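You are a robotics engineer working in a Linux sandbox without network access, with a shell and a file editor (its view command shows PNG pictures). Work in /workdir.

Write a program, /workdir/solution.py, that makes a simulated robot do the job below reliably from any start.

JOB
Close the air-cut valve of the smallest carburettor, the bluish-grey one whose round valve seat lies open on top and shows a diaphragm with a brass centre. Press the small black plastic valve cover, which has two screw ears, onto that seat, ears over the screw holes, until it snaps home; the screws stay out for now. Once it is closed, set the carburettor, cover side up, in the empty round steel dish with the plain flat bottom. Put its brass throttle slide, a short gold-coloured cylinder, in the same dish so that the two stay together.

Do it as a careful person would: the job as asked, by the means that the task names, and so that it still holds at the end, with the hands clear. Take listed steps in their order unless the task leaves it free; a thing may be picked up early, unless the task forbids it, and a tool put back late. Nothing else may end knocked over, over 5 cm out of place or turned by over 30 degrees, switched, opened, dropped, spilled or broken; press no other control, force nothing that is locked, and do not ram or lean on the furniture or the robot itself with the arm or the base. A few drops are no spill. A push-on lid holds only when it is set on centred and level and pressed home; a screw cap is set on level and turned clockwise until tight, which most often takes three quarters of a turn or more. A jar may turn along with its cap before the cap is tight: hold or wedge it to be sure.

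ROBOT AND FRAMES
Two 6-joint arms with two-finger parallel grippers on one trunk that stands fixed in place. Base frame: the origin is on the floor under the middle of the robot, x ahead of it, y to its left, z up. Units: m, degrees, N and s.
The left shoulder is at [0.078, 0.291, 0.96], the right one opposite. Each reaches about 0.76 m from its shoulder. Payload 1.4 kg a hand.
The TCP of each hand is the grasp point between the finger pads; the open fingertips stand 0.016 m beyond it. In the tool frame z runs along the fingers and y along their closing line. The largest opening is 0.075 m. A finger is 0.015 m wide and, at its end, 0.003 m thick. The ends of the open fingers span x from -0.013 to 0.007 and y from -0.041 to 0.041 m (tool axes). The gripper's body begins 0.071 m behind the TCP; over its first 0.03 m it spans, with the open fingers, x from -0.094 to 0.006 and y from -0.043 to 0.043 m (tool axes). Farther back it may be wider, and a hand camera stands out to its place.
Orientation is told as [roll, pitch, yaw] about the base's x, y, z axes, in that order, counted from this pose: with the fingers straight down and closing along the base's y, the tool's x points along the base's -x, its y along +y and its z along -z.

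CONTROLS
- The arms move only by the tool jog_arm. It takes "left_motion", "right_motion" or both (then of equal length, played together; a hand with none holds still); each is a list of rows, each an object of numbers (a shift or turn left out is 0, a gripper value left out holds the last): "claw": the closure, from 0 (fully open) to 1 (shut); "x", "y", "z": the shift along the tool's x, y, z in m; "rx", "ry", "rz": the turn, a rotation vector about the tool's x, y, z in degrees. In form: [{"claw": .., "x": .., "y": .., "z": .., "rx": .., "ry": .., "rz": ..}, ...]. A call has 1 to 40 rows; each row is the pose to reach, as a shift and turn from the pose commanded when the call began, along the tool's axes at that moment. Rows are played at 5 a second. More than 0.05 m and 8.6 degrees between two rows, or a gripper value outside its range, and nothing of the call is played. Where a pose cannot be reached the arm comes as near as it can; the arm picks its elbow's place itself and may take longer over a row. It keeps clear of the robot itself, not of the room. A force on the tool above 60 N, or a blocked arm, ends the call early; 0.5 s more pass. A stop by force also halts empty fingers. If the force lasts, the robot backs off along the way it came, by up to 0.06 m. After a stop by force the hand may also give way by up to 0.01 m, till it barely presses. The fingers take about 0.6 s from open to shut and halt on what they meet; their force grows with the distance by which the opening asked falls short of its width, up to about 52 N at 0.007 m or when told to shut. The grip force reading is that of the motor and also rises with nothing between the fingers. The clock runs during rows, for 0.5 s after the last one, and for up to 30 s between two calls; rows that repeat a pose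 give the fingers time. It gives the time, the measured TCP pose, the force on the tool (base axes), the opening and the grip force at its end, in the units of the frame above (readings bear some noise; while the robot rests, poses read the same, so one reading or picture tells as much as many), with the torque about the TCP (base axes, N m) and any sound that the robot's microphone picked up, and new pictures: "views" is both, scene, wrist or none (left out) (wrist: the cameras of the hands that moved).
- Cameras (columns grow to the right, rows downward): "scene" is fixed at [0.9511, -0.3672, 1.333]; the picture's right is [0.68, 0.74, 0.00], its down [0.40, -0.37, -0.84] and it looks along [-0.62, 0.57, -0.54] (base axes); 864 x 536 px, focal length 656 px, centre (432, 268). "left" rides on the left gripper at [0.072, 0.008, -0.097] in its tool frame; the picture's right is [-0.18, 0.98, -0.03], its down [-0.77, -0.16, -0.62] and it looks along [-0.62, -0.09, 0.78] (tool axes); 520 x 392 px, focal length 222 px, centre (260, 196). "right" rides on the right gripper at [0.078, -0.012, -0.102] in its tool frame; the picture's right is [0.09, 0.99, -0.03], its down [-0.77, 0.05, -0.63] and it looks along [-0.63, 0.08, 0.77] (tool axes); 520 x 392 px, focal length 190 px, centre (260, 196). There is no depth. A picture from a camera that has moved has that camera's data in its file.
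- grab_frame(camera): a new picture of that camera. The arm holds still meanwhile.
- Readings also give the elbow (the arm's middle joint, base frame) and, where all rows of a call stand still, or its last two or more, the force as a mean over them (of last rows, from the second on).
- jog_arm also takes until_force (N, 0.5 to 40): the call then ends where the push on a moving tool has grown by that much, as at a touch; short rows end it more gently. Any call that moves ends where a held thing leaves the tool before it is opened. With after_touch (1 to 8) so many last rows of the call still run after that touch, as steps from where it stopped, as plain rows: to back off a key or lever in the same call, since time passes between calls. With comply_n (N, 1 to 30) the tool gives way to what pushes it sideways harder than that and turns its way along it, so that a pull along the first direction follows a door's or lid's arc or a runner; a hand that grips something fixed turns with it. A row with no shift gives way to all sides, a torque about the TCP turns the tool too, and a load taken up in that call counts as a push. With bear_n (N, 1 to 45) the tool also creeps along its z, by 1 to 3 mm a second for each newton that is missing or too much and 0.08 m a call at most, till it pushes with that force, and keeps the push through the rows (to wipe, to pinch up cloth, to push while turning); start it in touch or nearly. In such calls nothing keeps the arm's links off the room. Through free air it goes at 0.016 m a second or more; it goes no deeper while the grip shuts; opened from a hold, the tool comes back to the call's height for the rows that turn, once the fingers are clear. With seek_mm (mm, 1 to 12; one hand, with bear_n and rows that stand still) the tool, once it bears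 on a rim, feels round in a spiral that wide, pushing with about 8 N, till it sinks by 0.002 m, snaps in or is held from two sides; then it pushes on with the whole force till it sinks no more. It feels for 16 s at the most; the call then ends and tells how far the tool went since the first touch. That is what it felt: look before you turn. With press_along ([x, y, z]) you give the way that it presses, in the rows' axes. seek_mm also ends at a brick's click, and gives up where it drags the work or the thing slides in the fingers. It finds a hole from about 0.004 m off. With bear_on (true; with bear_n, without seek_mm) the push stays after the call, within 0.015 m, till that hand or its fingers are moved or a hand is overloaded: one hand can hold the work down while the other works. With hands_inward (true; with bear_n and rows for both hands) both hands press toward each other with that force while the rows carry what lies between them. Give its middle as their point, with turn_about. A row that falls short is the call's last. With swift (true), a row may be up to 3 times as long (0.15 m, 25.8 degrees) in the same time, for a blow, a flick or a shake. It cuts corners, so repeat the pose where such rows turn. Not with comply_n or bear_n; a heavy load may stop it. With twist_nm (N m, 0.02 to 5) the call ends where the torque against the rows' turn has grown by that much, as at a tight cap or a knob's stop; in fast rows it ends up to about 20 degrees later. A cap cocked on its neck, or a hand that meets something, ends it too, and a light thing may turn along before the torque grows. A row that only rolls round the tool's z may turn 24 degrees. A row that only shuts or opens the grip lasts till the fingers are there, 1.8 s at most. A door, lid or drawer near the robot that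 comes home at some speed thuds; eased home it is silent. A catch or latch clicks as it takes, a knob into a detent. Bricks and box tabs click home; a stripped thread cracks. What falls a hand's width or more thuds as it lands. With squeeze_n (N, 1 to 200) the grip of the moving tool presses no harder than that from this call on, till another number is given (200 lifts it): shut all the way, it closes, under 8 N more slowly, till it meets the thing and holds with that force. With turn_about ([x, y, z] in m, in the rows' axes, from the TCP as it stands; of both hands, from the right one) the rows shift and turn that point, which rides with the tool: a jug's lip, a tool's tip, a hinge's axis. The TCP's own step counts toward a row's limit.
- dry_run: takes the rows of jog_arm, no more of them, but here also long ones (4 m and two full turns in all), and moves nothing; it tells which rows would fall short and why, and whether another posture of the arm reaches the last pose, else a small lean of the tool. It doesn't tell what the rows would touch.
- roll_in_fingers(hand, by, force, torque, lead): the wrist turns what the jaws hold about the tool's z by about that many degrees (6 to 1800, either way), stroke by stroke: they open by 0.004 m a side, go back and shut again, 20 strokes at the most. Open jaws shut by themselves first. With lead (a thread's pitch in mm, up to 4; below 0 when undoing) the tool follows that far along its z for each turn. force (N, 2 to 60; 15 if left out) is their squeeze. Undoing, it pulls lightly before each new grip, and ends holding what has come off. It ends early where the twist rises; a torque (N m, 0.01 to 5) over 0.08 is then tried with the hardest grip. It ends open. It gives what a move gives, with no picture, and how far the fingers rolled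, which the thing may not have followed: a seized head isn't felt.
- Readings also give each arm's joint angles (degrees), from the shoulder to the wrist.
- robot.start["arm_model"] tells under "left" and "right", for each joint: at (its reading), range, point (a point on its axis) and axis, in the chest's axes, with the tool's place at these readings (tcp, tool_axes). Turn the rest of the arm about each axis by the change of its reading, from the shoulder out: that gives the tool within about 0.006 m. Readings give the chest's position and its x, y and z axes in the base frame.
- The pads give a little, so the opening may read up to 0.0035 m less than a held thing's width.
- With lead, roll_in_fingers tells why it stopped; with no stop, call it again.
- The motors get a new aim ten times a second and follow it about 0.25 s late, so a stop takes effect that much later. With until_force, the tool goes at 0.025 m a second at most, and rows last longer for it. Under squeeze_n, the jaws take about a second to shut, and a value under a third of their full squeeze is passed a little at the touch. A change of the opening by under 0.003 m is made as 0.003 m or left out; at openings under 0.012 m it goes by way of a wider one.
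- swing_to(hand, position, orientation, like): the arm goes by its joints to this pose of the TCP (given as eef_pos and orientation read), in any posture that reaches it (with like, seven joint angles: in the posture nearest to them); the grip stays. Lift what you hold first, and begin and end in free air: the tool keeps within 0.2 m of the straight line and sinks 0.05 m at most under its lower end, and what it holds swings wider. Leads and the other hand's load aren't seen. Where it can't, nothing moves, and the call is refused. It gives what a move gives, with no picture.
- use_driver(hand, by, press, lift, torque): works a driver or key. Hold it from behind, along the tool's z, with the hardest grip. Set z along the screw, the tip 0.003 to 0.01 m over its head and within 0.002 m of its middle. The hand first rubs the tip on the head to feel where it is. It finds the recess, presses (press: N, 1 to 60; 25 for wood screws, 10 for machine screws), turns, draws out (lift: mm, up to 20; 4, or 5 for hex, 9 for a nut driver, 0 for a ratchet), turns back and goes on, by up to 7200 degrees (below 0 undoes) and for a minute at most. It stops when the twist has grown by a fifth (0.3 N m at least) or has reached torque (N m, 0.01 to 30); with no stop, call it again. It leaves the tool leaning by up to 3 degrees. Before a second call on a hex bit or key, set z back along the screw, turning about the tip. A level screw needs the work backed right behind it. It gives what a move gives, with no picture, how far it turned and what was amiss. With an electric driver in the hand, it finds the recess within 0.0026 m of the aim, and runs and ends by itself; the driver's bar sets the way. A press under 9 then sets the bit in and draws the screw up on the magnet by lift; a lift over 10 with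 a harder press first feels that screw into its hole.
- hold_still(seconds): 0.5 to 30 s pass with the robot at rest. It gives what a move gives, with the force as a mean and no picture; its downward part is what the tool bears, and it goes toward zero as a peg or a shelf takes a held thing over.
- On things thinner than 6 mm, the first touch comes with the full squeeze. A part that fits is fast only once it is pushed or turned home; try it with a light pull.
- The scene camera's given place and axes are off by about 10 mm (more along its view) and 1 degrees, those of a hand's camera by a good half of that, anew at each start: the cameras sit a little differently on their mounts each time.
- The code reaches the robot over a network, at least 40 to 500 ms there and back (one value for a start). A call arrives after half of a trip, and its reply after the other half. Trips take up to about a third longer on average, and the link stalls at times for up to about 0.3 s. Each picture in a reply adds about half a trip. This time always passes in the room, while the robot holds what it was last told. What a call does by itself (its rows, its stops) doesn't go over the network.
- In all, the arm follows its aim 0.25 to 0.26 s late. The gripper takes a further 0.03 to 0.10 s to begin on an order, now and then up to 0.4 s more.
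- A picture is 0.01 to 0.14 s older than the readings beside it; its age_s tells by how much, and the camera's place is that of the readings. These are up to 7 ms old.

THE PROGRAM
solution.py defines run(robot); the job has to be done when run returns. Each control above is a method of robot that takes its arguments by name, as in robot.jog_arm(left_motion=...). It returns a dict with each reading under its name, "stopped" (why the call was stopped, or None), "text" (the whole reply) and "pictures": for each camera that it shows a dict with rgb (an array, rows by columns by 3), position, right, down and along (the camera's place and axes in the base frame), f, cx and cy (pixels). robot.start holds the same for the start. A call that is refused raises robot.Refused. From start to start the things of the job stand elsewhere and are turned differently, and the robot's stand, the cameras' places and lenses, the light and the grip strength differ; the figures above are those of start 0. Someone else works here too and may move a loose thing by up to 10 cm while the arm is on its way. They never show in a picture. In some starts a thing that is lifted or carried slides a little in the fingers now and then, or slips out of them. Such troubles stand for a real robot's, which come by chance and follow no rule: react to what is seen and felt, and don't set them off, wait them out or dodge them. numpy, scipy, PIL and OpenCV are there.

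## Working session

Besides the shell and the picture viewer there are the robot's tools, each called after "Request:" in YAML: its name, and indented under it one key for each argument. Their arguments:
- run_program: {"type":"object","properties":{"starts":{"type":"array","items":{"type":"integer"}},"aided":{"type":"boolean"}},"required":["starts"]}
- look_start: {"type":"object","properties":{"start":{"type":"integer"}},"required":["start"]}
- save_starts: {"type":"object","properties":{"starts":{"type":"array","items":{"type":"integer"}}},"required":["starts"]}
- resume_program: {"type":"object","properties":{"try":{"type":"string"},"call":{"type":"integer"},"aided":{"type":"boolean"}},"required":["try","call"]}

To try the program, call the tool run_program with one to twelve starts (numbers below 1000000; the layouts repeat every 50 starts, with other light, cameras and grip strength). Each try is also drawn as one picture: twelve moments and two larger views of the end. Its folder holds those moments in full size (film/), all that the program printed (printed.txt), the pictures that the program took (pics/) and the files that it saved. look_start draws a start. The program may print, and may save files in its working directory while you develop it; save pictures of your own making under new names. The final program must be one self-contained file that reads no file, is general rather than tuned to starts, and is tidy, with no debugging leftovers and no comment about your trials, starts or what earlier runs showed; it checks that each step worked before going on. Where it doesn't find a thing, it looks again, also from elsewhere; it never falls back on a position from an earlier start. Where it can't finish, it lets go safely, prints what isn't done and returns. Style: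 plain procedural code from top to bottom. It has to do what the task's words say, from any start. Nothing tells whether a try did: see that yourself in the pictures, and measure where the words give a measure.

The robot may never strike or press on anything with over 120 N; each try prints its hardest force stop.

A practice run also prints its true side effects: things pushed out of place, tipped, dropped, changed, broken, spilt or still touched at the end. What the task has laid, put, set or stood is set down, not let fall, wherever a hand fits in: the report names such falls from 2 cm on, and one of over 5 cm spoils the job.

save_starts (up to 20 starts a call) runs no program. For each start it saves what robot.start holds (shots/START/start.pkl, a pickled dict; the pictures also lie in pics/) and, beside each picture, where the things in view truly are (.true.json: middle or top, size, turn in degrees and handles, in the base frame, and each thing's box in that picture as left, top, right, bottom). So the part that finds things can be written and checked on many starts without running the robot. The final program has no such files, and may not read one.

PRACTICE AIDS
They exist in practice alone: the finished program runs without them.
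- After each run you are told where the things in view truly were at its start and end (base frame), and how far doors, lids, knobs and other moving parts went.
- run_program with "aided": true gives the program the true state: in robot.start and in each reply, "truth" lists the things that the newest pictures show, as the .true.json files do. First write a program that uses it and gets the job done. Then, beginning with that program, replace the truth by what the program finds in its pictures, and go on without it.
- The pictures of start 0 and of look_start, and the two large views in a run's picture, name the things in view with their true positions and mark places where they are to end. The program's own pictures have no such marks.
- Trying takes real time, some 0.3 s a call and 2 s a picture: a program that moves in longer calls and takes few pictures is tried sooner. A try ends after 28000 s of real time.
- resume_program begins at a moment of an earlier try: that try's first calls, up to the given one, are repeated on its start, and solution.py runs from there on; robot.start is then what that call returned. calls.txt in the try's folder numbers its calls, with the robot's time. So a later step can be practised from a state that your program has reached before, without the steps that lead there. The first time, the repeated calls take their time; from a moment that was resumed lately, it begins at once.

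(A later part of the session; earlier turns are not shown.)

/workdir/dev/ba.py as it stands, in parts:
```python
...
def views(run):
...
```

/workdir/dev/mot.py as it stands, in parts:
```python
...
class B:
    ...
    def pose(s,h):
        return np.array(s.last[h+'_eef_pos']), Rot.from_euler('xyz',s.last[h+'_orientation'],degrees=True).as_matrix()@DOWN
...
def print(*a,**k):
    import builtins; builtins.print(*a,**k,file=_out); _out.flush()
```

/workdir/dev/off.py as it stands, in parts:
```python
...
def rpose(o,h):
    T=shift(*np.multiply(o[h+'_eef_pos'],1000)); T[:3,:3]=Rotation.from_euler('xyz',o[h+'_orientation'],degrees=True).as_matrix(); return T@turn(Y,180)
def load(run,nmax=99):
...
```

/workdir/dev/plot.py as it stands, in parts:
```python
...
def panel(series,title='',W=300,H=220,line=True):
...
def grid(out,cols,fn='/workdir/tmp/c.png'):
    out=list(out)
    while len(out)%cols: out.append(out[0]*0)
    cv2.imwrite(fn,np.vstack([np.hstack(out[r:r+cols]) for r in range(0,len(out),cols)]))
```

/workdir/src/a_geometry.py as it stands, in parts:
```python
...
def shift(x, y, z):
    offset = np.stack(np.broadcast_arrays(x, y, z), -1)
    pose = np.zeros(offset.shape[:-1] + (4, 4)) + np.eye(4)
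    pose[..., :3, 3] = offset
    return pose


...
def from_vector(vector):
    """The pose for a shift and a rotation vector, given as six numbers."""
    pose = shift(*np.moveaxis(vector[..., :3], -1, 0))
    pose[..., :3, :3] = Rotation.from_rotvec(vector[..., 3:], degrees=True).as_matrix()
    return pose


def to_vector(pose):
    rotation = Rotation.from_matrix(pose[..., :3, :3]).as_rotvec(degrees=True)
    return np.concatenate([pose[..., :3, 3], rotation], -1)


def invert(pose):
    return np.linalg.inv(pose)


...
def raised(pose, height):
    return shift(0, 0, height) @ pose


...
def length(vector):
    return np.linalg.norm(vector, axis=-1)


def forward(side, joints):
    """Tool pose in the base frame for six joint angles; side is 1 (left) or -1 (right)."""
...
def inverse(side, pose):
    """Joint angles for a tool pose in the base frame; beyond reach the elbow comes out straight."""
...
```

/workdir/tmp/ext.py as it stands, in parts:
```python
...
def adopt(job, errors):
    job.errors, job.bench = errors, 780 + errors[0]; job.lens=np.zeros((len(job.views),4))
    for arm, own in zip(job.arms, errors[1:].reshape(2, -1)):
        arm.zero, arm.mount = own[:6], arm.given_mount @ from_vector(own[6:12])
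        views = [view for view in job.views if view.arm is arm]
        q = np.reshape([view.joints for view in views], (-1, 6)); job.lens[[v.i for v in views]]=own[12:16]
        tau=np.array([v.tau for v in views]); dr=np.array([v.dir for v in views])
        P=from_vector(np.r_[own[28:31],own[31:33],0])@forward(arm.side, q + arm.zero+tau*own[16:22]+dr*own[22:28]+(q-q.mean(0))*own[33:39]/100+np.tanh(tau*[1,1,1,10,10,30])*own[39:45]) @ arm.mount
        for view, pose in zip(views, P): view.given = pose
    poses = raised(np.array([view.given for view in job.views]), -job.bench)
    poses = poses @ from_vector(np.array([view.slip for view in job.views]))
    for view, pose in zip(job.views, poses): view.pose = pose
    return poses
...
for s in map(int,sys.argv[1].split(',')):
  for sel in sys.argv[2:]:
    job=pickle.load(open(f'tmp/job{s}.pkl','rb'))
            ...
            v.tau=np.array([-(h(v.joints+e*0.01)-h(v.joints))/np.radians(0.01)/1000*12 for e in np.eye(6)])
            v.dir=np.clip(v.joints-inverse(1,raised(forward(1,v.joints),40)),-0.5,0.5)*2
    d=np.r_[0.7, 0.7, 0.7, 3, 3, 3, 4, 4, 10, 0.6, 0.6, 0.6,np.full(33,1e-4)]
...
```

```bash
cd /workdir && python tmp/ext.py 0,1,2,5,7,14,21,26 base base+sag base+sag+back+gear sag+back+gear | cut -c1-330
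```

```text
0 base     [7206.  107.   27.] dz 0.3 [ 2.36  6.31  0.32  0.14 -1.42] [ 1.11 -6.98 -1.29 -0.15 -1.29]
0 base+sag [7203.   93.   22.] dz 0.2 [ 0.15  0.2  -0.02 -0.92  0.03  2.66  3.92 -0.12  0.03 -1.59] [ 0.1   0.1   0.07  0.29 -0.    1.24 -4.66 -0.71 -0.01 -1.41]
0 base+sag+back+gear [7196.   92.   24.] dz 1.6 [ 0.08  0.31 -0.09 -0.96  0.02  0.   -0.01  0.03  0.01  0.    0.    2.78  3.95 -0.23  0.06 -1.53 -0.21  0.1  -0.45 -0.09  0.24 -0.62] [ 0.07  0.11  0.07 -0.01 -0.01  0.   -0.02  0.06  0.01  0.    0.    1.41 -4.92 -0.63 -0.06 -1.4  -0.39 -0.08 -0.18 -0.13 -0.31 -0.16]
0 sag+back+gear [7207.  175.   22.] dz -1.8 [-0.06  0.44 -0.07 -0.88  0.03  0.   -0.03  0.02  0.01  0.    0.   -0.18  0.87 -0.37 -0.2   0.27 -0.61] [-0.08  0.43  0.72 -0.19 -0.02  0.    0.    0.03  0.02  0.    0.   -0.12  0.04 -0.87  0.07 -0.24 -0.14]
1 base     [5439.   93.   22.] dz -1.3 [ 7.36  5.15 -0.93  0.31 -0.93] [-6.55 -6.74  3.41 -0.01 -0.58]
1 base+sag [5436.   54.   20.] dz -0.2 [ 0.11  0.14  0.47  0.85  0.01  6.58  2.69 -1.23  0.25 -1.14] [ 0.13 -0.11  0.23  1.52  0.05 -4.88 -4.23  3.53  0.18 -0.97]
1 base+sag+back+gear [5434.   41.   18.] dz 0.6 [ 0.06  0.13  0.67  0.73  0.    0.   -0.03  0.   -0.01  0.    0.    5.72  2.42 -1.22  0.27 -1.03 -0.37  0.36  0.26  0.49 -0.14 -0.21] [ 0.11 -0.07  0.27  1.36 -0.02  0.    0.01  0.04  0.02  0.    0.   -4.04 -3.88  3.41  0.19 -0.93  0.37  0.06 -0.28 -0.18 -0.2  -0.23]
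1 sag+back+gear [5439.  110.   20.] dz -1.3 [-0.06  0.19  0.58  0.76  0.01  0.   -0.05  0.02 -0.    0.    0.   -0.61  0.56 -0.01  0.64 -0.   -0.3 ] [-0.08  0.09  0.01  1.11 -0.02  0.    0.02  0.1   0.02  0.    0.    0.66  0.62 -1.02 -0.45 -0.18 -0.28]
2 base     [5122.   88.    9.] dz -1.2 [ 2.58  5.16 -0.66  0.36 -0.26] [-1.64 -4.58  0.85 -0.11  0.13]
2 base+sag [5117.   60.    9.] dz -0.5 [ 0.05  0.02  0.3   1.46  0.01  2.04  2.48  0.28  0.07 -0.37] [ 0.03 -0.04  1.27  1.21 -0.01 -0.6  -2.08 -0.2  -0.14 -0.11]
2 base+sag+back+gear [5116.   58.    9.] dz -0.1 [ 0.03  0.04  0.23  1.35 -0.01  0.   -0.01 -0.    0.    0.    0.    2.05  2.37  0.05  0.12 -0.38 -0.06 -0.07 -0.03 -0.21 -0.14 -0.11] [ 0.03 -0.04  1.25  1.24 -0.01  0.   -0.09 -0.05 -0.    0.    0.   -0.49 -1.85 -0.   -0.08 -0.1   0.53  0.27  0.19  0.26  0.25 -0.07]
2 sag+back+gear [5117.   70.    9.] dz -1.0 [ 0.03  0.07  0.2   1.51 -0.01  0.    0.02 -0.01  0.    0.    0.   -0.04  0.57 -0.27 -0.23 -0.14 -0.07] [ 0.03 -0.04  1.25  1.17 -0.01  0.   -0.11 -0.06 -0.    0.    0.    0.43  0.24  0.27  0.29  0.23 -0.06]
5 base     [5702.  111.   18.] dz -1.9 [ 0.64  3.99 -0.01  0.1  -1.36] [ 0.19 -4.62 -0.73 -0.14 -0.63]
5 base+sag [5701.   99.   15.] dz -1.6 [ 0.18  0.05  0.17  0.07 -0.   -0.03  3.24  0.88 -0.07 -1.45] [ 0.11 -0.14  0.41  1.44  0.01  1.25 -3.99 -1.76 -0.21 -0.86]
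5 base+sag+back+gear [5700.   94.   15.] dz -1.4 [ 0.12  0.14  0.21  0.09 -0.    0.   -0.03  0.04  0.01  0.    0.   -0.08  2.27 -0.23  0.01 -1.38 -0.22  0.   -0.17  0.04  0.1  -0.02] [ 0.13 -0.09  0.51  1.34 -0.    0.   -0.06 -0.   -0.02  0.    0.    1.32 -2.76 -0.46 -0.05 -0.8  -0.06 -0.9  -0.25  0.19 -0.06  0.13]
5 sag+back+gear [5703.  159.   21.] dz -1.9 [-0.02  0.46  0.26  0.61 -0.01  0.    0.07  0.02  0.01  0.    0.   -0.12  1.21 -1.43 -0.06  0.21  0.28] [ 0.02 -0.06  0.47  1.01  0.    0.   -0.07 -0.   -0.02  0.    0.   -0.37 -1.09 -0.2   0.27  0.11  0.17]
7 base     [6247.  129.   22.] dz 0.1 [ 2.29  6.93 -1.36  0.34 -0.86] [ 1.09 -3.04  0.1  -0.1  -1.1 ]
7 base+sag [6235.  100.   19.] dz -0.9 [ 0.07  0.06  0.42  0.15  0.03  1.67  6.66 -1.44  0.33 -0.9 ] [ 0.22  0.08  0.03 -0.4   0.01  2.16 -3.04  0.78 -0.08 -1.36]
7 base+sag+back+gear [6229.   88.   20.] dz 0.1 [-0.02  0.13  0.2   0.28 -0.    0.   -0.05 -0.02 -0.02  0.    0.    0.76  6.34 -1.21  0.34 -0.7  -0.78 -0.21 -0.55 -0.61  0.13 -0.16] [ 0.21  0.1   0.07 -0.41  0.    0.   -0.02 -0.03  0.    0.    0.    2.78 -3.12  0.9  -0.1  -1.3  -0.35 -0.34 -0.07 -0.1   0.19 -0.38]
7 sag+back+gear [6239.  135.   21.] dz -0.8 [-0.09  0.25  0.15 -0.01 -0.02  0.   -0.11 -0.07 -0.02  0.    0.   -0.78 -0.54 -0.68 -0.49  0.2  -0.15] [-0.02  0.18 -0.13 -0.24 -0.    0.   -0.02  0.02  0.    0.    0.   -0.58  0.54 -0.48 -0.12  0.3  -0.46]
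14 base     [5657.  248.   59.] dz 0.8 [-9.67  9.48  7.21  0.04 -0.66] [  8.79 -10.71  -8.62  -1.08  -0.65]
14 base+sag [5657.  207.   44.] dz 2.0 [ 0.1  -0.1   0.38  0.73  0.04 -9.65  3.51  6.81  0.05 -0.67] [ 0.4  -0.67  1.18  0.04  0.03  8.97 -4.   -8.4  -0.45 -0.7 ]
14 base+sag+back+gear [5644.  141.   39.] dz -0.2 [ 0.14 -0.12  0.56  0.97  0.01  0.   -0.01 -0.03  0.02  0.    0.   -7.07  5.42  1.75  0.04 -0.73  0.19  0.26  0.52 -0.19  0.28 -0.21] [ 0.24 -0.48  0.92 -0.32  0.03  0.   -0.06 -0.1  -0.05  0.    0.    6.36 -6.26 -2.35 -0.54 -0.47 -2.45 -1.26 -1.59  0.77 -0.14  0.09]
14 sag+back+gear [5651.  179.   52.] dz -3.8 [ 0.08 -0.12  0.46  0.86 -0.01  0.    0.13  0.01  0.03  0.    0.    0.18  1.41  0.34 -0.33  0.22 -0.23] [ 0.36 -0.4   1.04 -0.49  0.04  0.   -0.05 -0.2  -0.05  0.    0.   -2.4  -1.45 -1.77  0.93 -0.27  0.19]
21 base     [4992.  130.   24.] dz -0.4 [ 8.03  3.96 -3.56  0.44 -0.84] [-8.32 -4.48  3.35  0.02 -0.78]
21 base+sag [4991.  100.   21.] dz 0.0 [ 0.09  0.03  0.88  1.1   0.    7.48  0.4  -2.43  0.27 -0.97] [ 0.15 -0.07  0.49  1.9   0.06 -7.09 -0.9   2.2   0.24 -1.  ]
21 base+sag+back+gear [4990.   87.   21.] dz -0.7 [ 0.08  0.02  0.78  1.36  0.    0.   -0.13  0.   -0.02  0.    0.    7.01 -2.17 -1.88 -0.1  -0.77  0.34  0.33  0.14  0.21  0.24 -0.1 ] [ 0.12 -0.04  0.43  1.82 -0.01  0.   -0.01 -0.02  0.04  0.    0.   -6.82  1.16  1.85  0.14 -0.89 -0.38  0.02 -0.02 -0.31 -0.25 -0.13]
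21 sag+back+gear [4990.  123.   27.] dz -1.1 [ 0.01  0.07  0.86  0.77  0.    0.   -0.19 -0.02 -0.02  0.    0.    0.22  0.36  0.13  0.53  0.23 -0.1 ] [ 0.02  0.06  0.17  1.41 -0.01  0.   -0.01 -0.01  0.04  0.    0.   -0.1   0.81 -0.34 -0.79 -0.26 -0.14]
26 base     [5951.   97.   18.] dz -0.7 [ 0.66  6.21  0.63  0.23 -0.58] [-0.07 -7.26 -0.45 -0.53 -0.64]
26 base+sag [5947.   65.   15.] dz 0.9 [ 0.11  0.01  1.24  0.91 -0.01  0.41  3.68  0.59  0.19 -0.74] [ 0.14  0.02  0.21  2.22 -0.    1.   -4.49 -0.68 -0.31 -0.87]
26 base+sag+back+gear [5947.   61.   16.] dz 1.4 [ 0.1  -0.03  1.34  0.89 -0.02  0.   -0.01  0.02 -0.02  0.    0.    0.44  3.36  0.67  0.18 -0.72 -0.13  0.32  0.29  0.42 -0.05 -0.07] [ 0.1   0.02  0.23  2.12 -0.02  0.   -0.02  0.01 -0.01  0.    0.    0.83 -4.16 -0.89 -0.3  -0.8   0.14  0.38  0.14  0.06 -0.19 -0.14]
26 sag+back+gear [5954.   95.   14.] dz 0.5 [ 0.01 -0.08  1.33  0.72 -0.01  0.   -0.06 -0.   -0.02  0.    0.   -0.26  0.73  0.54  0.53 -0.24 -0.05] [ 0.06  0.    0.25  2.11 -0.01  0.   -0.05 -0.01 -0.01  0.    0.    0.09  0.63  0.24  0.11 -0.26 -0.15]
```

```bash
cd /workdir && sed -e '/^    print(s,sel/d' tmp/ext.py > tmp/ext2.py && cat >> tmp/ext2.py <<'E'
    print(s,'dz',job.bench-1000*job.views[0].truth['small carburettor']['foot_top_z'][0],job.views[0].slip)
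    n=np.bincount(np.array(job.links)[:,:2].astype(int).ravel(),minlength=len(job.views))
    for v in job.views[1:]:
        R=raised(forward(v.arm.side,v.joints),-job.bench); T=v.pose@invert(v.arm.mount)
        print(v.arm.name[0],'%4d'%n[v.i],np.round(v.joints).astype(int),np.round(T[:3,3]-R[:3,3],1),np.round(to_vector(invert(R)@T)[3:],1),np.round(v.slip,1))
E
python tmp/ext2.py 14,0 base+sag
```

```text
14 dz 1.9509288716432138 [  0.57  -1.19 -10.31  -0.05   0.74   1.46]
r  891 [36 58 33 58  4 13] [-10.7 -21.2  -6.3] [ 2.9  5.2 -1.5] [-1.7 -1.1 -0.7  0.2 -0.1  0.3]
r  770 [34 55 39 51  3  8] [-11.1 -17.1  -6.6] [ 2.5  5.1 -1.9] [ 1.1 -0.4 -0.  -0.1  0.1 -0. ]
r  660 [ 34  55  40  52  -7 -19] [ -9.8 -17.3  -6.4] [ 0.2  5.8 -0.9] [ 0.6  0.1  0.   0.1 -0.  -0.1]
r  700 [34 49 50 42  2  5] [ -6.3 -16.9  -6.2] [ 2.4  5.1 -1.9] [-1.3  1.4  1.5 -0.3  0.  -0.2]
r  747 [ 35  58  32  58  -6 -18] [-10.4 -21.2  -6.5] [ 0.3  5.8 -0.5] [-0.2 -1.7 -1.9  0.2 -0.3  0.3]
r  986 [38 53 38 55  7 18] [ -8.4 -19.4  -6.2] [ 3.5  4.7 -2. ] [-1.1  0.3  0.7  0.  -0.   0.1]
r  644 [ 35  52  41  51  -6 -14] [ -9.6 -16.3  -6.8] [ 0.7  5.7 -1.1] [ 1.   0.6  0.7  0.1 -0.  -0.2]
r  603 [ 33  57  35  54 -15 -35] [-11.5 -17.9  -7.8] [-1.4  5.5 -0.1] [ 1.8 -0.2 -0.6  0.2 -0.   0. ]
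r  833 [35 59 32 59  8 24] [-11.8 -21.7  -6.3] [ 3.8  4.5 -1.8] [-1.9 -1.  -0.8  0.3 -0.1  0.4]
r  700 [36 49 49 45 12 25] [ -7.1 -17.2  -5.5] [ 3.9  3.8 -2.7] [-0.3  0.9  1.6 -0.3  0.1 -0. ]
r  315 [16 35 76 42  2  9] [-13.   -9.2   1.9] [ 2.3  4.3 -1.9] [ 1.6 -0.5 -0.3 -0.1  0.3 -0.3]
r  121 [ 21  36  62  65  -4 -55] [-10.7 -11.    3.7] [-2.5  4.1 -0.8] [-0.3  0.4  0.5  0.2 -0.2 -0. ]
r  305 [15 46 59 60  0 60] [-13.2  -8.3   2.5] [ 4.4  1.1 -1.6] [ 1.3 -0.6 -1.9 -0.   0.5 -0.2]
r  195 [15 36 58 71  5 80] [-13.9  -9.3   1.9] [ 4.6 -0.5 -1.6] [ 1.2 -0.4  0.6  0.1  0.1 -0. ]
r    0 [ 24  36  69  60  -2 -94] [ -9.5 -10.6   2.6] [-4.7  1.2 -1. ] [0. 0. 0. 0. 0. 0.]
r    0 [11 35 80 50 -1 91] [-12.9  -8.7   1.2] [ 4.4 -1.5 -1.1] [0. 0. 0. 0. 0. 0.]
l  840 [-31  58  32  63 -14 -42] [-12.2  -5.6   7.2] [ 1.9 -1.6 -0.5] [ 0.5  0.5  0.3  0.1  0.  -0.1]
l  762 [-30  54  36  61 -11 -34] [-12.8  -7.2   7.3] [ 1.6 -2.  -0.3] [-1.  -0.3 -0.2 -0.  -0.   0. ]
l  731 [-33  54  37  63 -10 -41] [-11.9  -6.1   7.1] [ 1.7 -1.8 -0.4] [ 0.1  0.7  0.5 -0.   0.1 -0. ]
l  560 [-33  54  37  58  -7 -22] [-12.4  -5.7   7. ] [ 1.  -2.2 -0.2] [ 0.5  0.   0.5  0.   0.1 -0. ]
l  475 [-34  57  32  60  -6 -18] [-12.7  -5.4   6.8] [ 0.8 -2.3 -0.2] [ 0.8 -0.1  0.2 -0.   0.1 -0. ]
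l  462 [-32  50  44  51   2   7] [-13.7  -7.1   7.9] [-0.1 -2.4  0.4] [-1.1  0.3  0.3  0.  -0.1  0.1]
l  514 [ -7  21  89  54  -6 -83] [-8.5 -2.2  8.8] [ 2.9 -0.1 -0. ] [ 0.2 -0.4 -0.3 -0.  -0.1  0.2]
l  577 [-15  29  73  61   0  10] [-8.8 -1.8  6.6] [-0.4 -2.8 -0.1] [ 1.  -0.1 -0.2  0.   0.2 -0.1]
l  356 [-23  23  91  52  -7  80] [-10.3  -4.1   7.2] [-2.8 -0.7 -0.4] [-0.1 -0.6 -0.  -0.   0.1 -0.1]
l  420 [-10  24  77  63  -2 -43] [-9.1 -2.4  7.7] [ 2.1 -2.   0.2] [ 0.1 -0.2 -0.3 -0.  -0.   0.2]
l  290 [-57  24  79  53  10  47] [-16.4  -7.8   6.9] [-1.7 -1.3  0.5] [-0.1 -0.1 -0.7  0.1 -0.1 -0.2]
l  184 [-47  39  69  65  12 -61] [-14.4  -7.3   3.7] [ 2.  -1.5  0.7] [-0.5 -0.2 -0.1  0.  -0.   0.2]
l  296 [-57  46  58  65   0  -2] [-15.6  -8.4   2.2] [-0.  -2.6 -0.1] [ 0.2  0.2  0.3 -0.1  0.  -0.2]
l  252 [-65  35  76  57  -2  44] [-18.3  -8.7   3.3] [-1.7 -1.7 -0.1] [-0.5  0.   0.3 -0.  -0.1 -0.1]
l  282 [-63  40  60  70  -3  30] [-19.1 -10.    3. ] [-1.3 -2.2  0.2] [-0.9  0.9  0.2 -0.2 -0.2  0.2]
0 dz 0.16373622209687255 [-11.45 -13.71  14.71  -0.43  -1.58  -0.91]
r  941 [ 24  60  31  33 -22 -21] [-23.3  -7.    1.9] [-1.4 -0.6  2. ] [-1.  -0.5 -0.7  0.1 -0.2  0.1]
r 1258 [27 53 36 38  7  8] [-22.7  -4.3   0.5] [-1.7  0.2  2. ] [-0.4 -0.3  0.1  0.1 -0.1 -0. ]
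r 1050 [ 24  45  56  14 -16 -14] [-25.8  -4.6   2.4] [-1.8 -0.5  1.6] [ 0.6  0.3 -0.   0.   0.1  0. ]
r  872 [ 27  64  29  26 -15 -13] [-22.7  -7.4   1.6] [-1.6 -0.5  1.8] [-1.5 -0.3 -0.5 -0.1 -0.2  0. ]
r  908 [35 58 37 29 18 19] [-21.9  -4.8  -1.4] [-1.6  0.6  1.7] [-0.5 -0.7  0.1  0.   0.1 -0. ]
r  520 [30 60 37 22 15 14] [-23.1  -2.8   0.1] [-1.8  0.4  1.6] [ 1.8  0.  -0.6 -0.   0.1 -0.1]
r  625 [29 60 35 27  2  2] [-23.6  -3.5   1.1] [-1.8  0.   1.7] [ 1.3  0.5  0.1  0.   0.1 -0. ]
r  816 [31 55 42 27  9 10] [-22.1  -5.3   0.3] [-1.7  0.3  1.9] [-0.9 -0.   0.4  0.  -0.1  0. ]
r  580 [ 24  52  51  17 -10 -10] [-24.7  -4.2   2.6] [-1.8 -0.4  1.7] [ 0.8  0.5  0.3  0.   0.1 -0. ]
r  448 [ 19  59  36  24 -20 -18] [-24.8  -4.9   3.4] [-1.7 -0.7  1.7] [ 0.4  0.5  0.3  0.   0.1 -0.1]
r  102 [ 13  58  40  37 -15 -23] [-23.9  -3.9   3.6] [-1.8 -1.3  2.1] [ 0.2 -0.4  0.1 -0.1  0.   0. ]
r   48 [20 61 32 45 16 28] [-22.1  -4.6   1.7] [-1.8  0.9  2.3] [-0.9  0.3 -0.1  0.  -0.1  0.1]
r  205 [ 15  58  36  42  -7 -11] [-23.6  -3.1   2.9] [-2.  -0.7  2. ] [ 0.5 -0.1  0.1  0.   0.1 -0. ]
r  181 [15 57 36 39 -3 -4] [-23.1  -2.7   3.2] [-2.2 -0.4  2. ] [ 0.5  0.5  0.4 -0.   0.2  0. ]
r  100 [ 13  61  34  37  -8 -11] [-23.2  -4.    3.8] [-2.  -0.8  2. ] [-0.2  0.4 -0.1 -0.1  0.1 -0.1]
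r   64 [17 60 35 42  6 11] [-22.2  -4.6   1.9] [-1.9  0.1  2.4] [-0.7 -0.4  0.3 -0.1 -0.2  0.1]
l  511 [-23  53  45  28   3   3] [-24.3   4.1   1.8] [ 0.  -0.4 -0.8] [-0.4  0.4 -0.1 -0.2  0.   0. ]
l  417 [-27  60  35  29 -12 -14] [-22.8   6.    0.6] [-0.  -0.4 -0.8] [ 1.2 -0.3  0.2 -0.1 -0.  -0. ]
l  157 [-24  60  31  24   3   3] [-24.4   3.9   0.7] [ 0.1 -0.3 -0.7] [-0.6  0.3 -0.  -0.1 -0.  -0. ]
l  364 [-29  59  37  28 -19 -19] [-22.9   5.4   0. ] [-0.1 -0.3 -0.7] [ 0.3 -0.3  0.1  0.  -0.1  0.1]
l  668 [-34  51  38  41 -24 -28] [-23.3   4.2  -0.5] [-0.2 -0.4 -0.7] [-0.2 -0.6 -0.3  0.1 -0.1  0.1]
l  282 [-24  51  41  27  -2  -1] [-24.8   3.3   0.9] [ 0.2 -0.3 -0.7] [-0.7  0.  -0.3 -0.1 -0.1  0. ]
l  555 [-2 58 31 55  8 19] [-23.2   2.1   3. ] [ 0.5 -0.7 -1.2] [-0.5  0.2  0.5 -0.  -0.1 -0. ]
l  390 [-3 47 52 46 14 33] [-24.1   3.9   3.6] [ 0.2 -0.9 -1.4] [ 0.2 -0.3 -0.6 -0.   0.2 -0.2]
l  482 [ -5  47  45  54  -7 -18] [-23.3   3.8   3.2] [ 0.6 -0.4 -1.4] [ 0.5  0.2 -0.   0.1  0.  -0. ]
l  380 [ -6  55  33  62  -8 -23] [-22.6   3.4   2.7] [ 0.4 -0.3 -1.3] [-0.3 -0.1  0.3  0.1  0.1  0.1]
l  154 [-30  62  31  57  -9 -31] [-21.8   4.7   1.2] [-0.  -0.4 -1.1] [ 0.2  0.2  0.2  0.  -0.   0.1]
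l  503 [-32  61  32  54  -5 -13] [-21.8   5.6   0.4] [-0.3 -0.4 -1.2] [ 0.6 -0.2  0.4  0.   0.2 -0. ]
l  158 [-28  49  54  37  12  24] [-23.8   4.2   2. ] [-0.2 -0.3 -0.9] [-0.2  0.7  0.2  0.   0.1  0. ]
l  490 [-34  49  43  51  -6 -14] [-22.7   4.4   1. ] [-0.1 -0.3 -1. ] [ 0.8  0.6  0.1  0.1 -0.1 -0.1]
l  420 [-30  50  41  52   1   2] [-24.    2.8   0.9] [-0.1 -0.4 -0.9] [-0.9 -0.   0.2 -0.1 -0.1  0.1]
```

```bash
cd /workdir && python - <<'E'
s=open('tmp/ext.py').read()
s=s.replace("            v.dir=np.clip(v.joints-inverse(1,raised(forward(1,v.joints),40)),-0.5,0.5)*2","            v.dir=DIR[i-1]")
s=s.replace("  for sel in sys.argv[2:]:","""  DIR=[]; link={}
  for n,k,o in pickle.load(open(f'runs/012_start{s}/log.pkl','rb')):
    for h,sd in (('left',1),('right',-1)):
        if h+'_eef_pos' in o:
            q=inverse(sd,rpose(o,h)); link[h]=np.clip(link.get(h,q),q-0.12,q+0.12); link[h+'d']=(q-link[h])/0.12
        if n!='start' and h in o['pictures']: DIR.append(link[h+'d'])
  for sel in sys.argv[2:]:""")
s=s.replace("G=dict(","G=dict(b0=[(22,23,0.3)],bt=[(28,31,5)],br=[(31,33,1)],").replace("P=from_vector(np.r_[own[28:31],own[31:33],0])@","P=shift(400,0,800)@from_vector(np.r_[own[28:31],own[31:33],0])@shift(-400,0,-800)@")
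open('tmp/ext.py','w').write(s)
E
python tmp/ext.py 0,1,5,7,14,21 b0+sag back+sag b0+sag+bt b0+sag+br b0+sag+gear| cut -c1-200
```

```text
0 b0+sag   [7202.  127.   18.] dz -4.2 [ 0.    0.11  0.4   0.72  0.04 -0.19] [ 0.02  0.24  0.7   0.82 -0.03 -0.14]
0 back+sag [7199.  108.   20.] dz -4.9 [-0.    0.11  0.43 -0.33  0.03 -0.21 -0.03  0.09  0.01 -0.21 -0.07] [ 0.1   0.3   0.83  0.83 -0.03 -0.15 -0.07 -0.05  0.01 -0.05  0.  ]
0 b0+sag+bt [7204.  120.   17.] dz -4.3 [ 0.02  0.1   0.36  0.64  0.04 -0.18  1.05  1.95  0.53] [ 0.04  0.19  0.5   0.84 -0.03 -0.14 -0.63 -2.66  0.2 ]
0 b0+sag+br [7190.   55.   22.] dz -8.9 [ 0.06  0.14  0.31  0.5   0.03 -0.17 -0.04 -1.59] [ 0.08  0.11  0.43  0.97 -0.02 -0.14  0.05 -1.48]
0 b0+sag+gear [7197.  115.   21.] dz -2.1 [-0.13  0.31  0.14  0.4   0.03 -0.18 -0.13  0.67 -0.81 -0.33 -0.03 -0.6 ] [-0.06  0.38  0.62  0.5  -0.03 -0.15  0.25 -0.14 -0.86 -0.02 -0.23 -0.15]
1 b0+sag   [5442.  119.   19.] dz -2.0 [ 0.09  0.09  0.49  1.06  0.03 -0.11] [ 0.05 -0.1   0.18  1.29  0.03 -0.08]
1 back+sag [5441.  115.   19.] dz -2.0 [ 0.1   0.07  0.56  0.93  0.03 -0.12  0.03  0.08 -0.   -0.07 -0.04] [ 0.05 -0.11  0.18  1.24  0.01 -0.06 -0.01  0.05  0.02 -0.03 -0.08]
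1 b0+sag+bt [5442.   98.   15.] dz -2.3 [ 0.09  0.07  0.49  1.1   0.03 -0.11  5.12  1.89 -0.17] [ 0.08 -0.07  0.32  1.05  0.02 -0.07 -5.93 -3.57  3.07]
1 b0+sag+br [5436.   57.   23.] dz -7.8 [ 0.12  0.1   0.53  1.26  0.02 -0.1   0.11 -1.31] [ 0.12 -0.12  0.18  1.67  0.04 -0.07  0.3  -0.92]
1 b0+sag+gear [5439.  100.   20.] dz -1.2 [-0.06  0.14  0.6   1.01  0.02 -0.1  -0.12  0.99  0.15  0.66 -0.01 -0.26] [-0.1   0.1   0.07  1.2  -0.02 -0.06  0.86  0.69 -0.79 -0.37  0.01 -0.22]
5 b0+sag   [5698.  114.   19.] dz -2.7 [ 0.17  0.12  0.43  1.49 -0.01 -0.12] [-0.09 -0.09  0.13  0.39  0.01 -0.18]
5 back+sag [5697.  108.   18.] dz -2.8 [ 0.15  0.17  0.42  1.49 -0.01 -0.12 -0.04 -0.02  0.01 -0.01  0.02] [-0.06 -0.11  0.17 -0.    0.02 -0.18 -0.04  0.07 -0.02 -0.09 -0.04]
5 b0+sag+bt [5701.  102.   14.] dz -4.8 [ 0.19  0.15  0.22  1.54 -0.01 -0.12 -4.89  1.8   3.57] [-0.05 -0.14  0.31  0.45  0.01 -0.17  3.39 -1.68 -3.16]
5 b0+sag+br [5692.   48.   19.] dz -5.9 [ 0.13 -0.06  0.53  0.83 -0.01 -0.1  -0.05 -1.4 ] [ 0.09 -0.17  0.17  1.02  0.   -0.18 -0.21 -1.09]
5 b0+sag+gear [5697.   99.   18.] dz -1.7 [-0.01  0.35  0.4   1.56 -0.01 -0.13  0.43  0.87 -0.82 -0.07 -0.14  0.47] [-0.03 -0.12  0.35  0.55  0.   -0.17 -0.05 -1.   -0.79  0.22  0.2   0.1 ]
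7 b0+sag   [6245.  109.   19.] dz -3.0 [ 0.    0.2   0.34  0.29 -0.02 -0.13] [ 0.08 -0.05 -0.05  0.61 -0.   -0.13]
7 back+sag [6244.  103.   19.] dz -2.8 [ 0.    0.2   0.35  0.08 -0.03 -0.13 -0.   -0.11 -0.02 -0.09 -0.04] [ 0.09 -0.06 -0.01  0.11 -0.   -0.14  0.01 -0.   -0.01 -0.13 -0.02]
7 b0+sag+bt [6246.  100.   16.] dz -5.3 [ 0.02  0.18  0.33  0.19 -0.02 -0.13  3.17  4.22 -1.02] [ 0.14 -0.09  0.11  0.4   0.   -0.13 -2.31 -0.92  1.71]
7 b0+sag+br [6230.   49.   21.] dz -5.9 [ 0.05  0.07  0.46  0.87 -0.01 -0.14  0.36 -1.02] [ 0.2  -0.03  0.13  0.6   0.01 -0.12 -0.08 -1.4 ]
7 b0+sag+gear [6241.  100.   21.] dz -2.6 [-0.1   0.32  0.1   0.27 -0.01 -0.12  0.03 -0.42 -1.44 -0.21 -0.01 -0.03] [ 0.    0.09 -0.1   0.52 -0.   -0.13  0.14  0.54 -0.53 -0.11  0.12 -0.18]
14 b0+sag   [5675.  195.   52.] dz -1.9 [ 0.19 -0.4   0.34  0.68  0.01 -0.15] [ 0.48 -0.54  1.11  1.12 -0.   -0.18]
14 back+sag [5669.  182.   53.] dz -2.5 [ 0.27 -0.31  0.3   0.52  0.01 -0.14  0.09  0.02  0.02 -0.07 -0.02] [ 0.45 -0.57  1.27  0.82 -0.01 -0.18 -0.03 -0.29 -0.06 -0.24 -0.09]
14 b0+sag+bt [5670.  159.   51.] dz -1.0 [  0.11  -0.27   0.43   0.85   0.01  -0.15 -10.67  -1.17   6.04] [ 0.52 -0.64  1.24  1.08  0.01 -0.18  7.98  0.98 -6.96]
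14 b0+sag+br [5659.  152.   60.] dz -2.1 [ 0.16 -0.19  0.28  0.91  0.02 -0.14  0.21 -0.39] [ 0.38 -0.8   1.36  1.59 -0.01 -0.19 -0.27 -1.3 ]
14 b0+sag+gear [5654.  136.   51.] dz -3.5 [ 0.04 -0.22  0.55  1.   -0.01 -0.14  0.31  1.05  0.47 -0.2   0.3  -0.11] [ 0.38 -0.5   1.08  0.3   0.01 -0.14 -1.91 -1.07 -1.85  0.97 -0.52  0.1 ]
21 b0+sag   [4992.  102.   30.] dz -2.1 [ 0.12  0.25  1.01 -0.11 -0.   -0.15] [ 0.19 -0.07  0.48  1.33  0.03 -0.12]
21 back+sag [4992.   96.   30.] dz -2.1 [ 0.11  0.3   0.91 -0.9  -0.01 -0.15  0.   -0.1  -0.02 -0.12 -0.04] [ 0.19 -0.06  0.48  1.07  0.01 -0.12 -0.   -0.04  0.04 -0.05 -0.04]
21 b0+sag+bt [4992.   83.   22.] dz -3.1 [ 0.16  0.18  0.84 -0.14  0.01 -0.15  7.35  0.08 -2.24] [ 0.11  0.01  0.47  1.24  0.02 -0.14 -9.42 -1.15  2.95]
21 b0+sag+br [4991.   43.   33.] dz -5.3 [ 0.08  0.04  0.93  1.03  0.   -0.16  0.22 -1.2 ] [ 0.17 -0.06  0.51  1.63  0.03 -0.12  0.05 -0.58]
21 b0+sag+gear [4991.   93.   28.] dz -3.1 [ 0.05  0.21  0.78  0.12  0.01 -0.15  0.28  0.08 -0.32  0.36  0.37 -0.12] [ 0.03  0.07  0.24  1.19 -0.   -0.14  0.7   0.66 -0.34 -0.64 -0.04 -0.09]
```

```bash
cd /workdir && sed -e '/^    print(s,sel/d' tmp/ext.py > tmp/ext2.py && cat >> tmp/ext2.py <<'E'
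    v=job.views[0]; print(s,'scene rot',to_vector(v.pose@invert(raised(v.given,-job.bench)))[3:],job.errors[1:].reshape(2,-1)[:,[1,2,3,31,32]].ravel())
    pickle.dump(job,open(f'tmp/jobx{s}.pkl','wb'))
    L=np.array(job.links); P=np.array([v.pose for v in job.views]); a,b=L[:,0].astype(int),L[:,1].astype(int)
    ra=np.einsum('nij,nj->ni',P[a,:3,:3],L[:,2:5]); rb=np.einsum('nij,nj->ni',P[b,:3,:3],L[:,5:8]); ra/=length(ra)[:,None]; rb/=length(rb)[:,None]
    n=np.cross(ra,rb); t=(np.cross(P[b,:3,3]-P[a,:3,3],rb)*n).sum(1)/(n*n).sum(1); Q=(P[a,:3,3]+ra*t[:,None])[length(n)>0.35]
    Q=Q[abs(Q[:,2])<4]
    OUT=globals().get('OUT',[])+[panel([(Q[:,0],Q[:,2])],str(s),380,200,line=False),panel([(Q[:,1],Q[:,2])],str(s),380,200,line=False)]
grid(OUT,4)
E
python tmp/ext2.py 0,1,2,5,7,14,21,26 b0+sag+br
```

```text
0 scene rot [-0.36 -0.26  1.98] [ 0.46  0.5  -0.7  -0.04 -1.59  0.36  0.38 -0.8   0.05 -1.48]
1 scene rot [-0.45 -0.15  1.32] [ 0.25  0.37  0.45  0.11 -1.31 -0.05  0.38 -1.4   0.3  -0.92]
2 scene rot [-0.08 -0.18 -0.2 ] [ 0.02 -0.12 -0.46  0.15 -0.33 -0.08 -0.46  0.27  0.14 -0.15]
5 scene rot [ 0.16  0.13 -0.8 ] [-0.05  0.37 -0.15 -0.05 -1.4   0.92  0.34  2.71 -0.21 -1.09]
7 scene rot [-1.31  0.61  0.74] [ 0.82 -0.33  1.91  0.36 -1.02 -0.12 -0.27  0.77 -0.08 -1.4 ]
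14 scene rot [-0.17 -0.15 -3.34] [-0.59 -0.23 -1.9   0.21 -0.39  1.06 -1.35  6.5  -0.27 -1.3 ]
21 scene rot [-1.12  0.63  2.85] [ 0.54 -0.14  2.03  0.22 -1.2  -0.66 -0.13 -3.63  0.05 -0.58]
26 scene rot [-0.09  0.16  0.28] [ 0.09  0.2   2.05  0.19 -0.73 -0.04  0.02  0.39 -0.24 -0.73]
```

View /workdir/tmp/c.png

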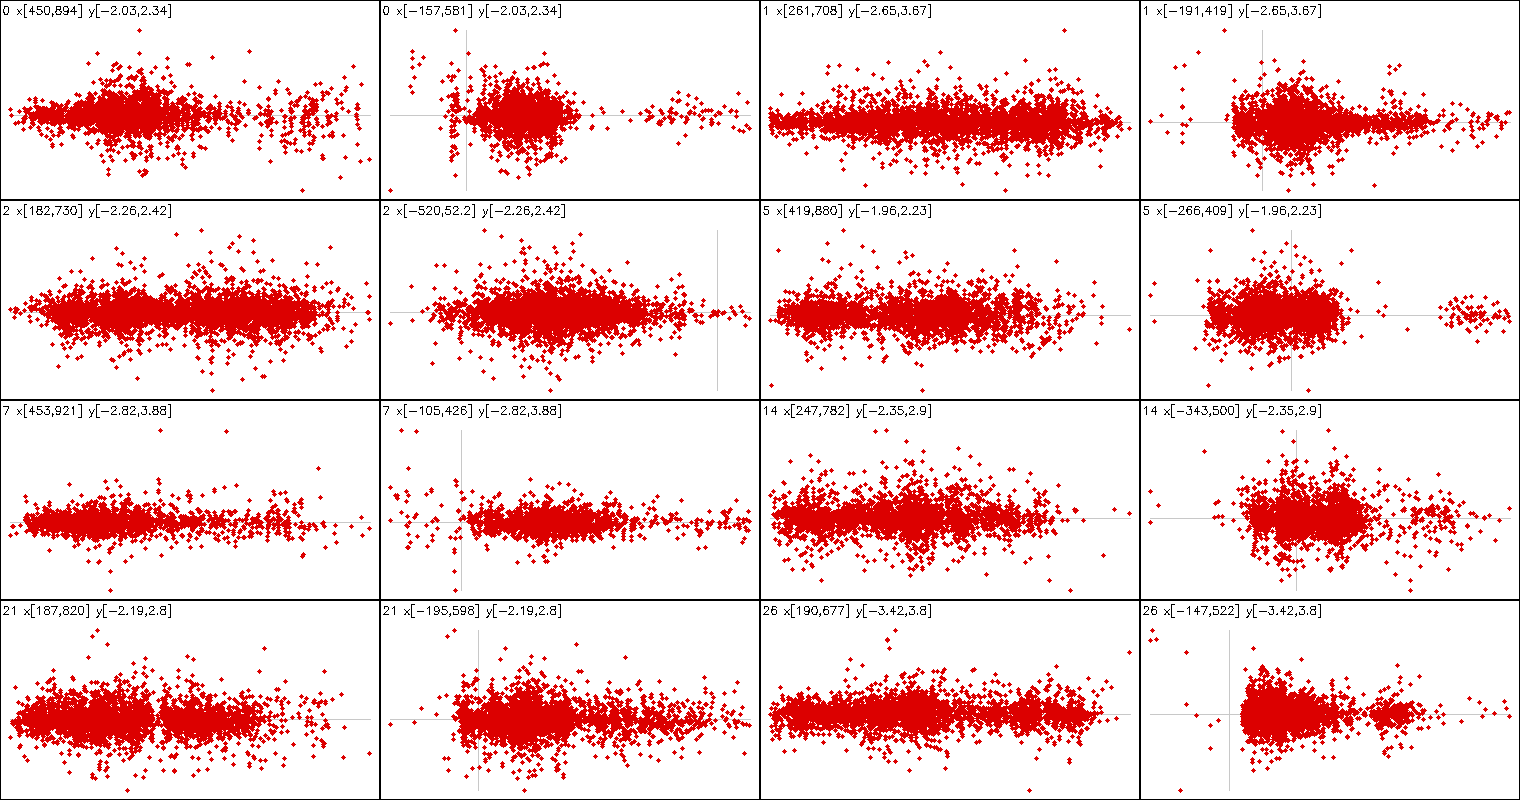

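```bash
cd /workdir && sed -i 's/bt=\[(28,31,5)\]/bt=[(28,31,20)]/' tmp/ext.py && python tmp/ext.py 0,1,2,5,7,14,21,26 b0+sag+bt+br back+sag+bt+br | cut -c1-260;  sed -e '/^    print(s,sel/d' tmp/ext.py > tmp/ext2.py && cat >> tmp/ext2.py <<'E'
    v=job.views[0]; print(s,'scene rot',to_vector(v.pose@invert(raised(v.given,-job.bench)))[3:],job.errors[1:].reshape(2,-1)[:,:6].ravel(),np.std([v.slip for v in job.views[1:]],0))
E
python tmp/ext2.py 0,1,2,5,7,14,21,26 b0+sag+br+bt
```

```text
0 b0+sag+bt+br [7192.   40.   22.] dz -3.6 [ 0.09  0.11  0.24  0.34  0.03 -0.15  5.36  0.63  6.25 -0.01 -1.61] [ 0.07  0.04  0.1   1.01 -0.01 -0.14  3.08 -6.43  4.14 -0.16 -1.33]
0 back+sag+bt+br [7190.   33.   21.] dz -3.5 [ 0.08  0.12  0.25 -0.11  0.02 -0.16 -0.04  0.07  0.01 -0.07 -0.08  5.63  0.37  5.44  0.05 -1.52] [ 0.13  0.1   0.22  0.94 -0.01 -0.15 -0.05  0.03  0.01 -0.05 -0.02  3.25 -6.28  5.61 -0.08 -1.32]
1 b0+sag+bt+br [5433.   32.   13.] dz 3.9 [ 0.11  0.1   0.52  1.22  0.02 -0.1   8.89 -1.35 11.5   0.18 -1.29] [ 0.02 -0.07  0.27  1.    0.02 -0.07 -8.97 -9.07  7.99 -0.41 -0.  ]
1 back+sag+bt+br [5432.   28.   14.] dz 3.9 [ 0.11  0.08  0.56  1.13  0.02 -0.1  -0.02  0.06 -0.   -0.05 -0.04  9.11 -1.58 11.36  0.18 -1.32] [ 0.04 -0.05  0.27  0.9  -0.   -0.05  0.    0.01  0.02 -0.04 -0.08 -8.74 -9.16  8.7  -0.39 -0.02]
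2 b0+sag+bt+br [5114.   23.    8.] dz -1.2 [ 0.04  0.04  0.29  1.23 -0.01 -0.12  2.27  4.9   2.99  0.25 -0.26] [ 0.03 -0.    1.32  1.48  0.01 -0.12  2.77  1.07  0.95 -0.04 -0.13]
2 back+sag+bt+br [5113.   21.    8.] dz -0.9 [ 0.03  0.05  0.3   1.24 -0.01 -0.12 -0.02 -0.03  0.01  0.01 -0.03  2.34  5.15  2.8   0.31 -0.22] [ 0.04 -0.04  1.32  1.26  0.   -0.13 -0.04 -0.07 -0.   -0.04 -0.04  2.77  0.98  0.34 -0.08 -0.13]
5 b0+sag+bt+br [5694.   37.   14.] dz -4.5 [ 0.15 -0.02  0.29  0.94 -0.01 -0.11 -9.48 -0.96  7.83  0.01 -1.32] [ 0.14 -0.23  0.35  1.09  0.   -0.17  1.76 -4.15 -1.52 -0.32 -1.01]
5 back+sag+bt+br [5692.   30.   14.] dz -4.3 [ 0.13  0.01  0.32  0.73 -0.   -0.11 -0.04  0.06  0.01 -0.07 -0.   -8.9  -1.2   7.3  -0.   -1.36] [ 0.17 -0.23  0.36  0.65  0.   -0.18 -0.04  0.   -0.03 -0.1  -0.04  1.97 -4.13 -0.39 -0.32 -1.08]
7 b0+sag+bt+br [6230.   43.   18.] dz -4.3 [ 0.07  0.05  0.44  0.75 -0.   -0.13 10.57 14.82  1.08  0.4  -0.89] [ 0.23  0.01  0.23  0.46  0.01 -0.12  2.6  10.3   7.51 -0.2  -1.18]
7 back+sag+bt+br [6229.   38.   18.] dz -4.0 [ 0.08  0.02  0.46  0.61 -0.   -0.14 -0.03 -0.05 -0.02 -0.06 -0.01 10.33 15.07  1.08  0.42 -0.85] [ 0.23 -0.05  0.23  0.13  0.   -0.13 -0.03 -0.03  0.   -0.08 -0.01  2.41  9.89  7.53 -0.29 -1.14]
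14 b0+sag+bt+br [5654.  119.   37.] dz -1.8 [  0.07  -0.07   0.39   1.02   0.01  -0.14 -20.07  -4.03   6.38   0.19  -0.42] [  0.32  -0.88   1.24   1.43  -0.    -0.2    8.27  -6.15 -11.72  -0.92  -1.09]
14 back+sag+bt+br [5652.  113.   37.] dz -1.7 [  0.08  -0.07   0.39   0.86   0.01  -0.14   0.01  -0.01   0.03  -0.05  -0.02 -19.68  -4.37   6.74   0.14  -0.47] [  0.3   -0.89   1.34   1.17  -0.    -0.2   -0.03  -0.2   -0.07  -0.13  -0.06   7.72  -5.98 -12.28  
21 b0+sag+bt+br [4990.   20.   17.] dz -2.0 [ 0.09 -0.02  0.77  1.    0.01 -0.17  8.99 -0.06  1.51  0.38 -1.17] [  0.09   0.     0.5    1.35   0.02  -0.14 -16.14  -2.19   4.9   -0.09  -0.26]
21 back+sag+bt+br [4990.   18.   16.] dz -1.9 [ 0.09 -0.01  0.72  0.5   0.   -0.17 -0.01  0.01 -0.02 -0.07 -0.04  8.92 -0.12  1.2   0.39 -1.13] [  0.09   0.01   0.5    1.13   0.01  -0.13   0.    -0.06   0.04  -0.04  -0.03 -16.23  -2.22   4.87  -0.09  -0.25]
26 b0+sag+bt+br [5941.   26.   15.] dz -0.4 [ 0.1  -0.03  1.27  1.38  0.   -0.13 -1.07 -1.65  3.55  0.23 -0.7 ] [ 0.11  0.07  0.15  1.86 -0.01 -0.12 -3.21 -4.79  2.08 -0.62 -0.45]
26 back+sag+bt+br [5940.   23.   14.] dz -0.4 [ 0.08 -0.04  1.28  1.23 -0.   -0.13 -0.03  0.03 -0.02 -0.05  0.   -0.98 -1.79  3.45  0.22 -0.69] [ 0.1   0.05  0.18  1.84 -0.02 -0.12 -0.04  0.01 -0.   -0.01 -0.08 -3.28 -4.41  2.16 -0.51 -0.38]
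0 scene rot [-0.36 -0.26  1.63] [ 0.06  0.51  0.43 -0.69  0.68 -1.03 -0.89  0.43  0.38 -0.4  -2.89  1.73] [0.31 0.38 0.26 0.07 0.07 0.07]
1 scene rot [-0.45 -0.14 -0.14] [ 0.33  0.24  0.34  0.42  2.9  -0.51 -0.28  0.11  0.06 -2.05 -0.67 -0.19] [0.25 0.29 0.23 0.07 0.08 0.07]
2 scene rot [-0.09 -0.18 -0.21] [ 0.16  0.16 -0.14 -0.69  1.32 -1.96  0.01 -0.08 -0.37  0.26  0.37 -1.24] [0.3  0.24 0.2  0.05 0.06 0.05]
5 scene rot [0.15 0.12 0.11] [-0.06  0.47  0.45 -0.9   0.01 -0.52 -0.19  0.51 -0.05  3.16 -0.77 -1.14] [0.33 0.36 0.23 0.06 0.09 0.06]
7 scene rot [-1.31  0.64  0.06] [ 0.73  0.64 -0.29  1.91  2.66 -0.08 -0.35  0.22 -0.22 -0.34 -1.6  -4.5 ] [0.34 0.38 0.25 0.06 0.08 0.07]
14 scene rot [-0.15 -0.14 -0.92] [ 0.41  0.39 -0.04 -2.93  0.37 -0.24 -0.23 -0.01 -1.15  7.49  0.39 -2.02] [0.49 0.56 0.6  0.11 0.13 0.14]
21 scene rot [-1.1   0.66  0.7 ] [-0.09  0.23  0.08  2.14 -1.17  2.14 -0.21  0.02 -0.35 -4.19 -2.52 -2.84] [0.18 0.19 0.22 0.04 0.05 0.06]
26 scene rot [-0.09  0.16  0.09] [ 0.39  0.13  0.16  2.04 -0.07  1.52 -0.56 -0.12  0.01  0.05 -3.48 -2.82] [0.17 0.24 0.24 0.05 0.07 0.08]
```

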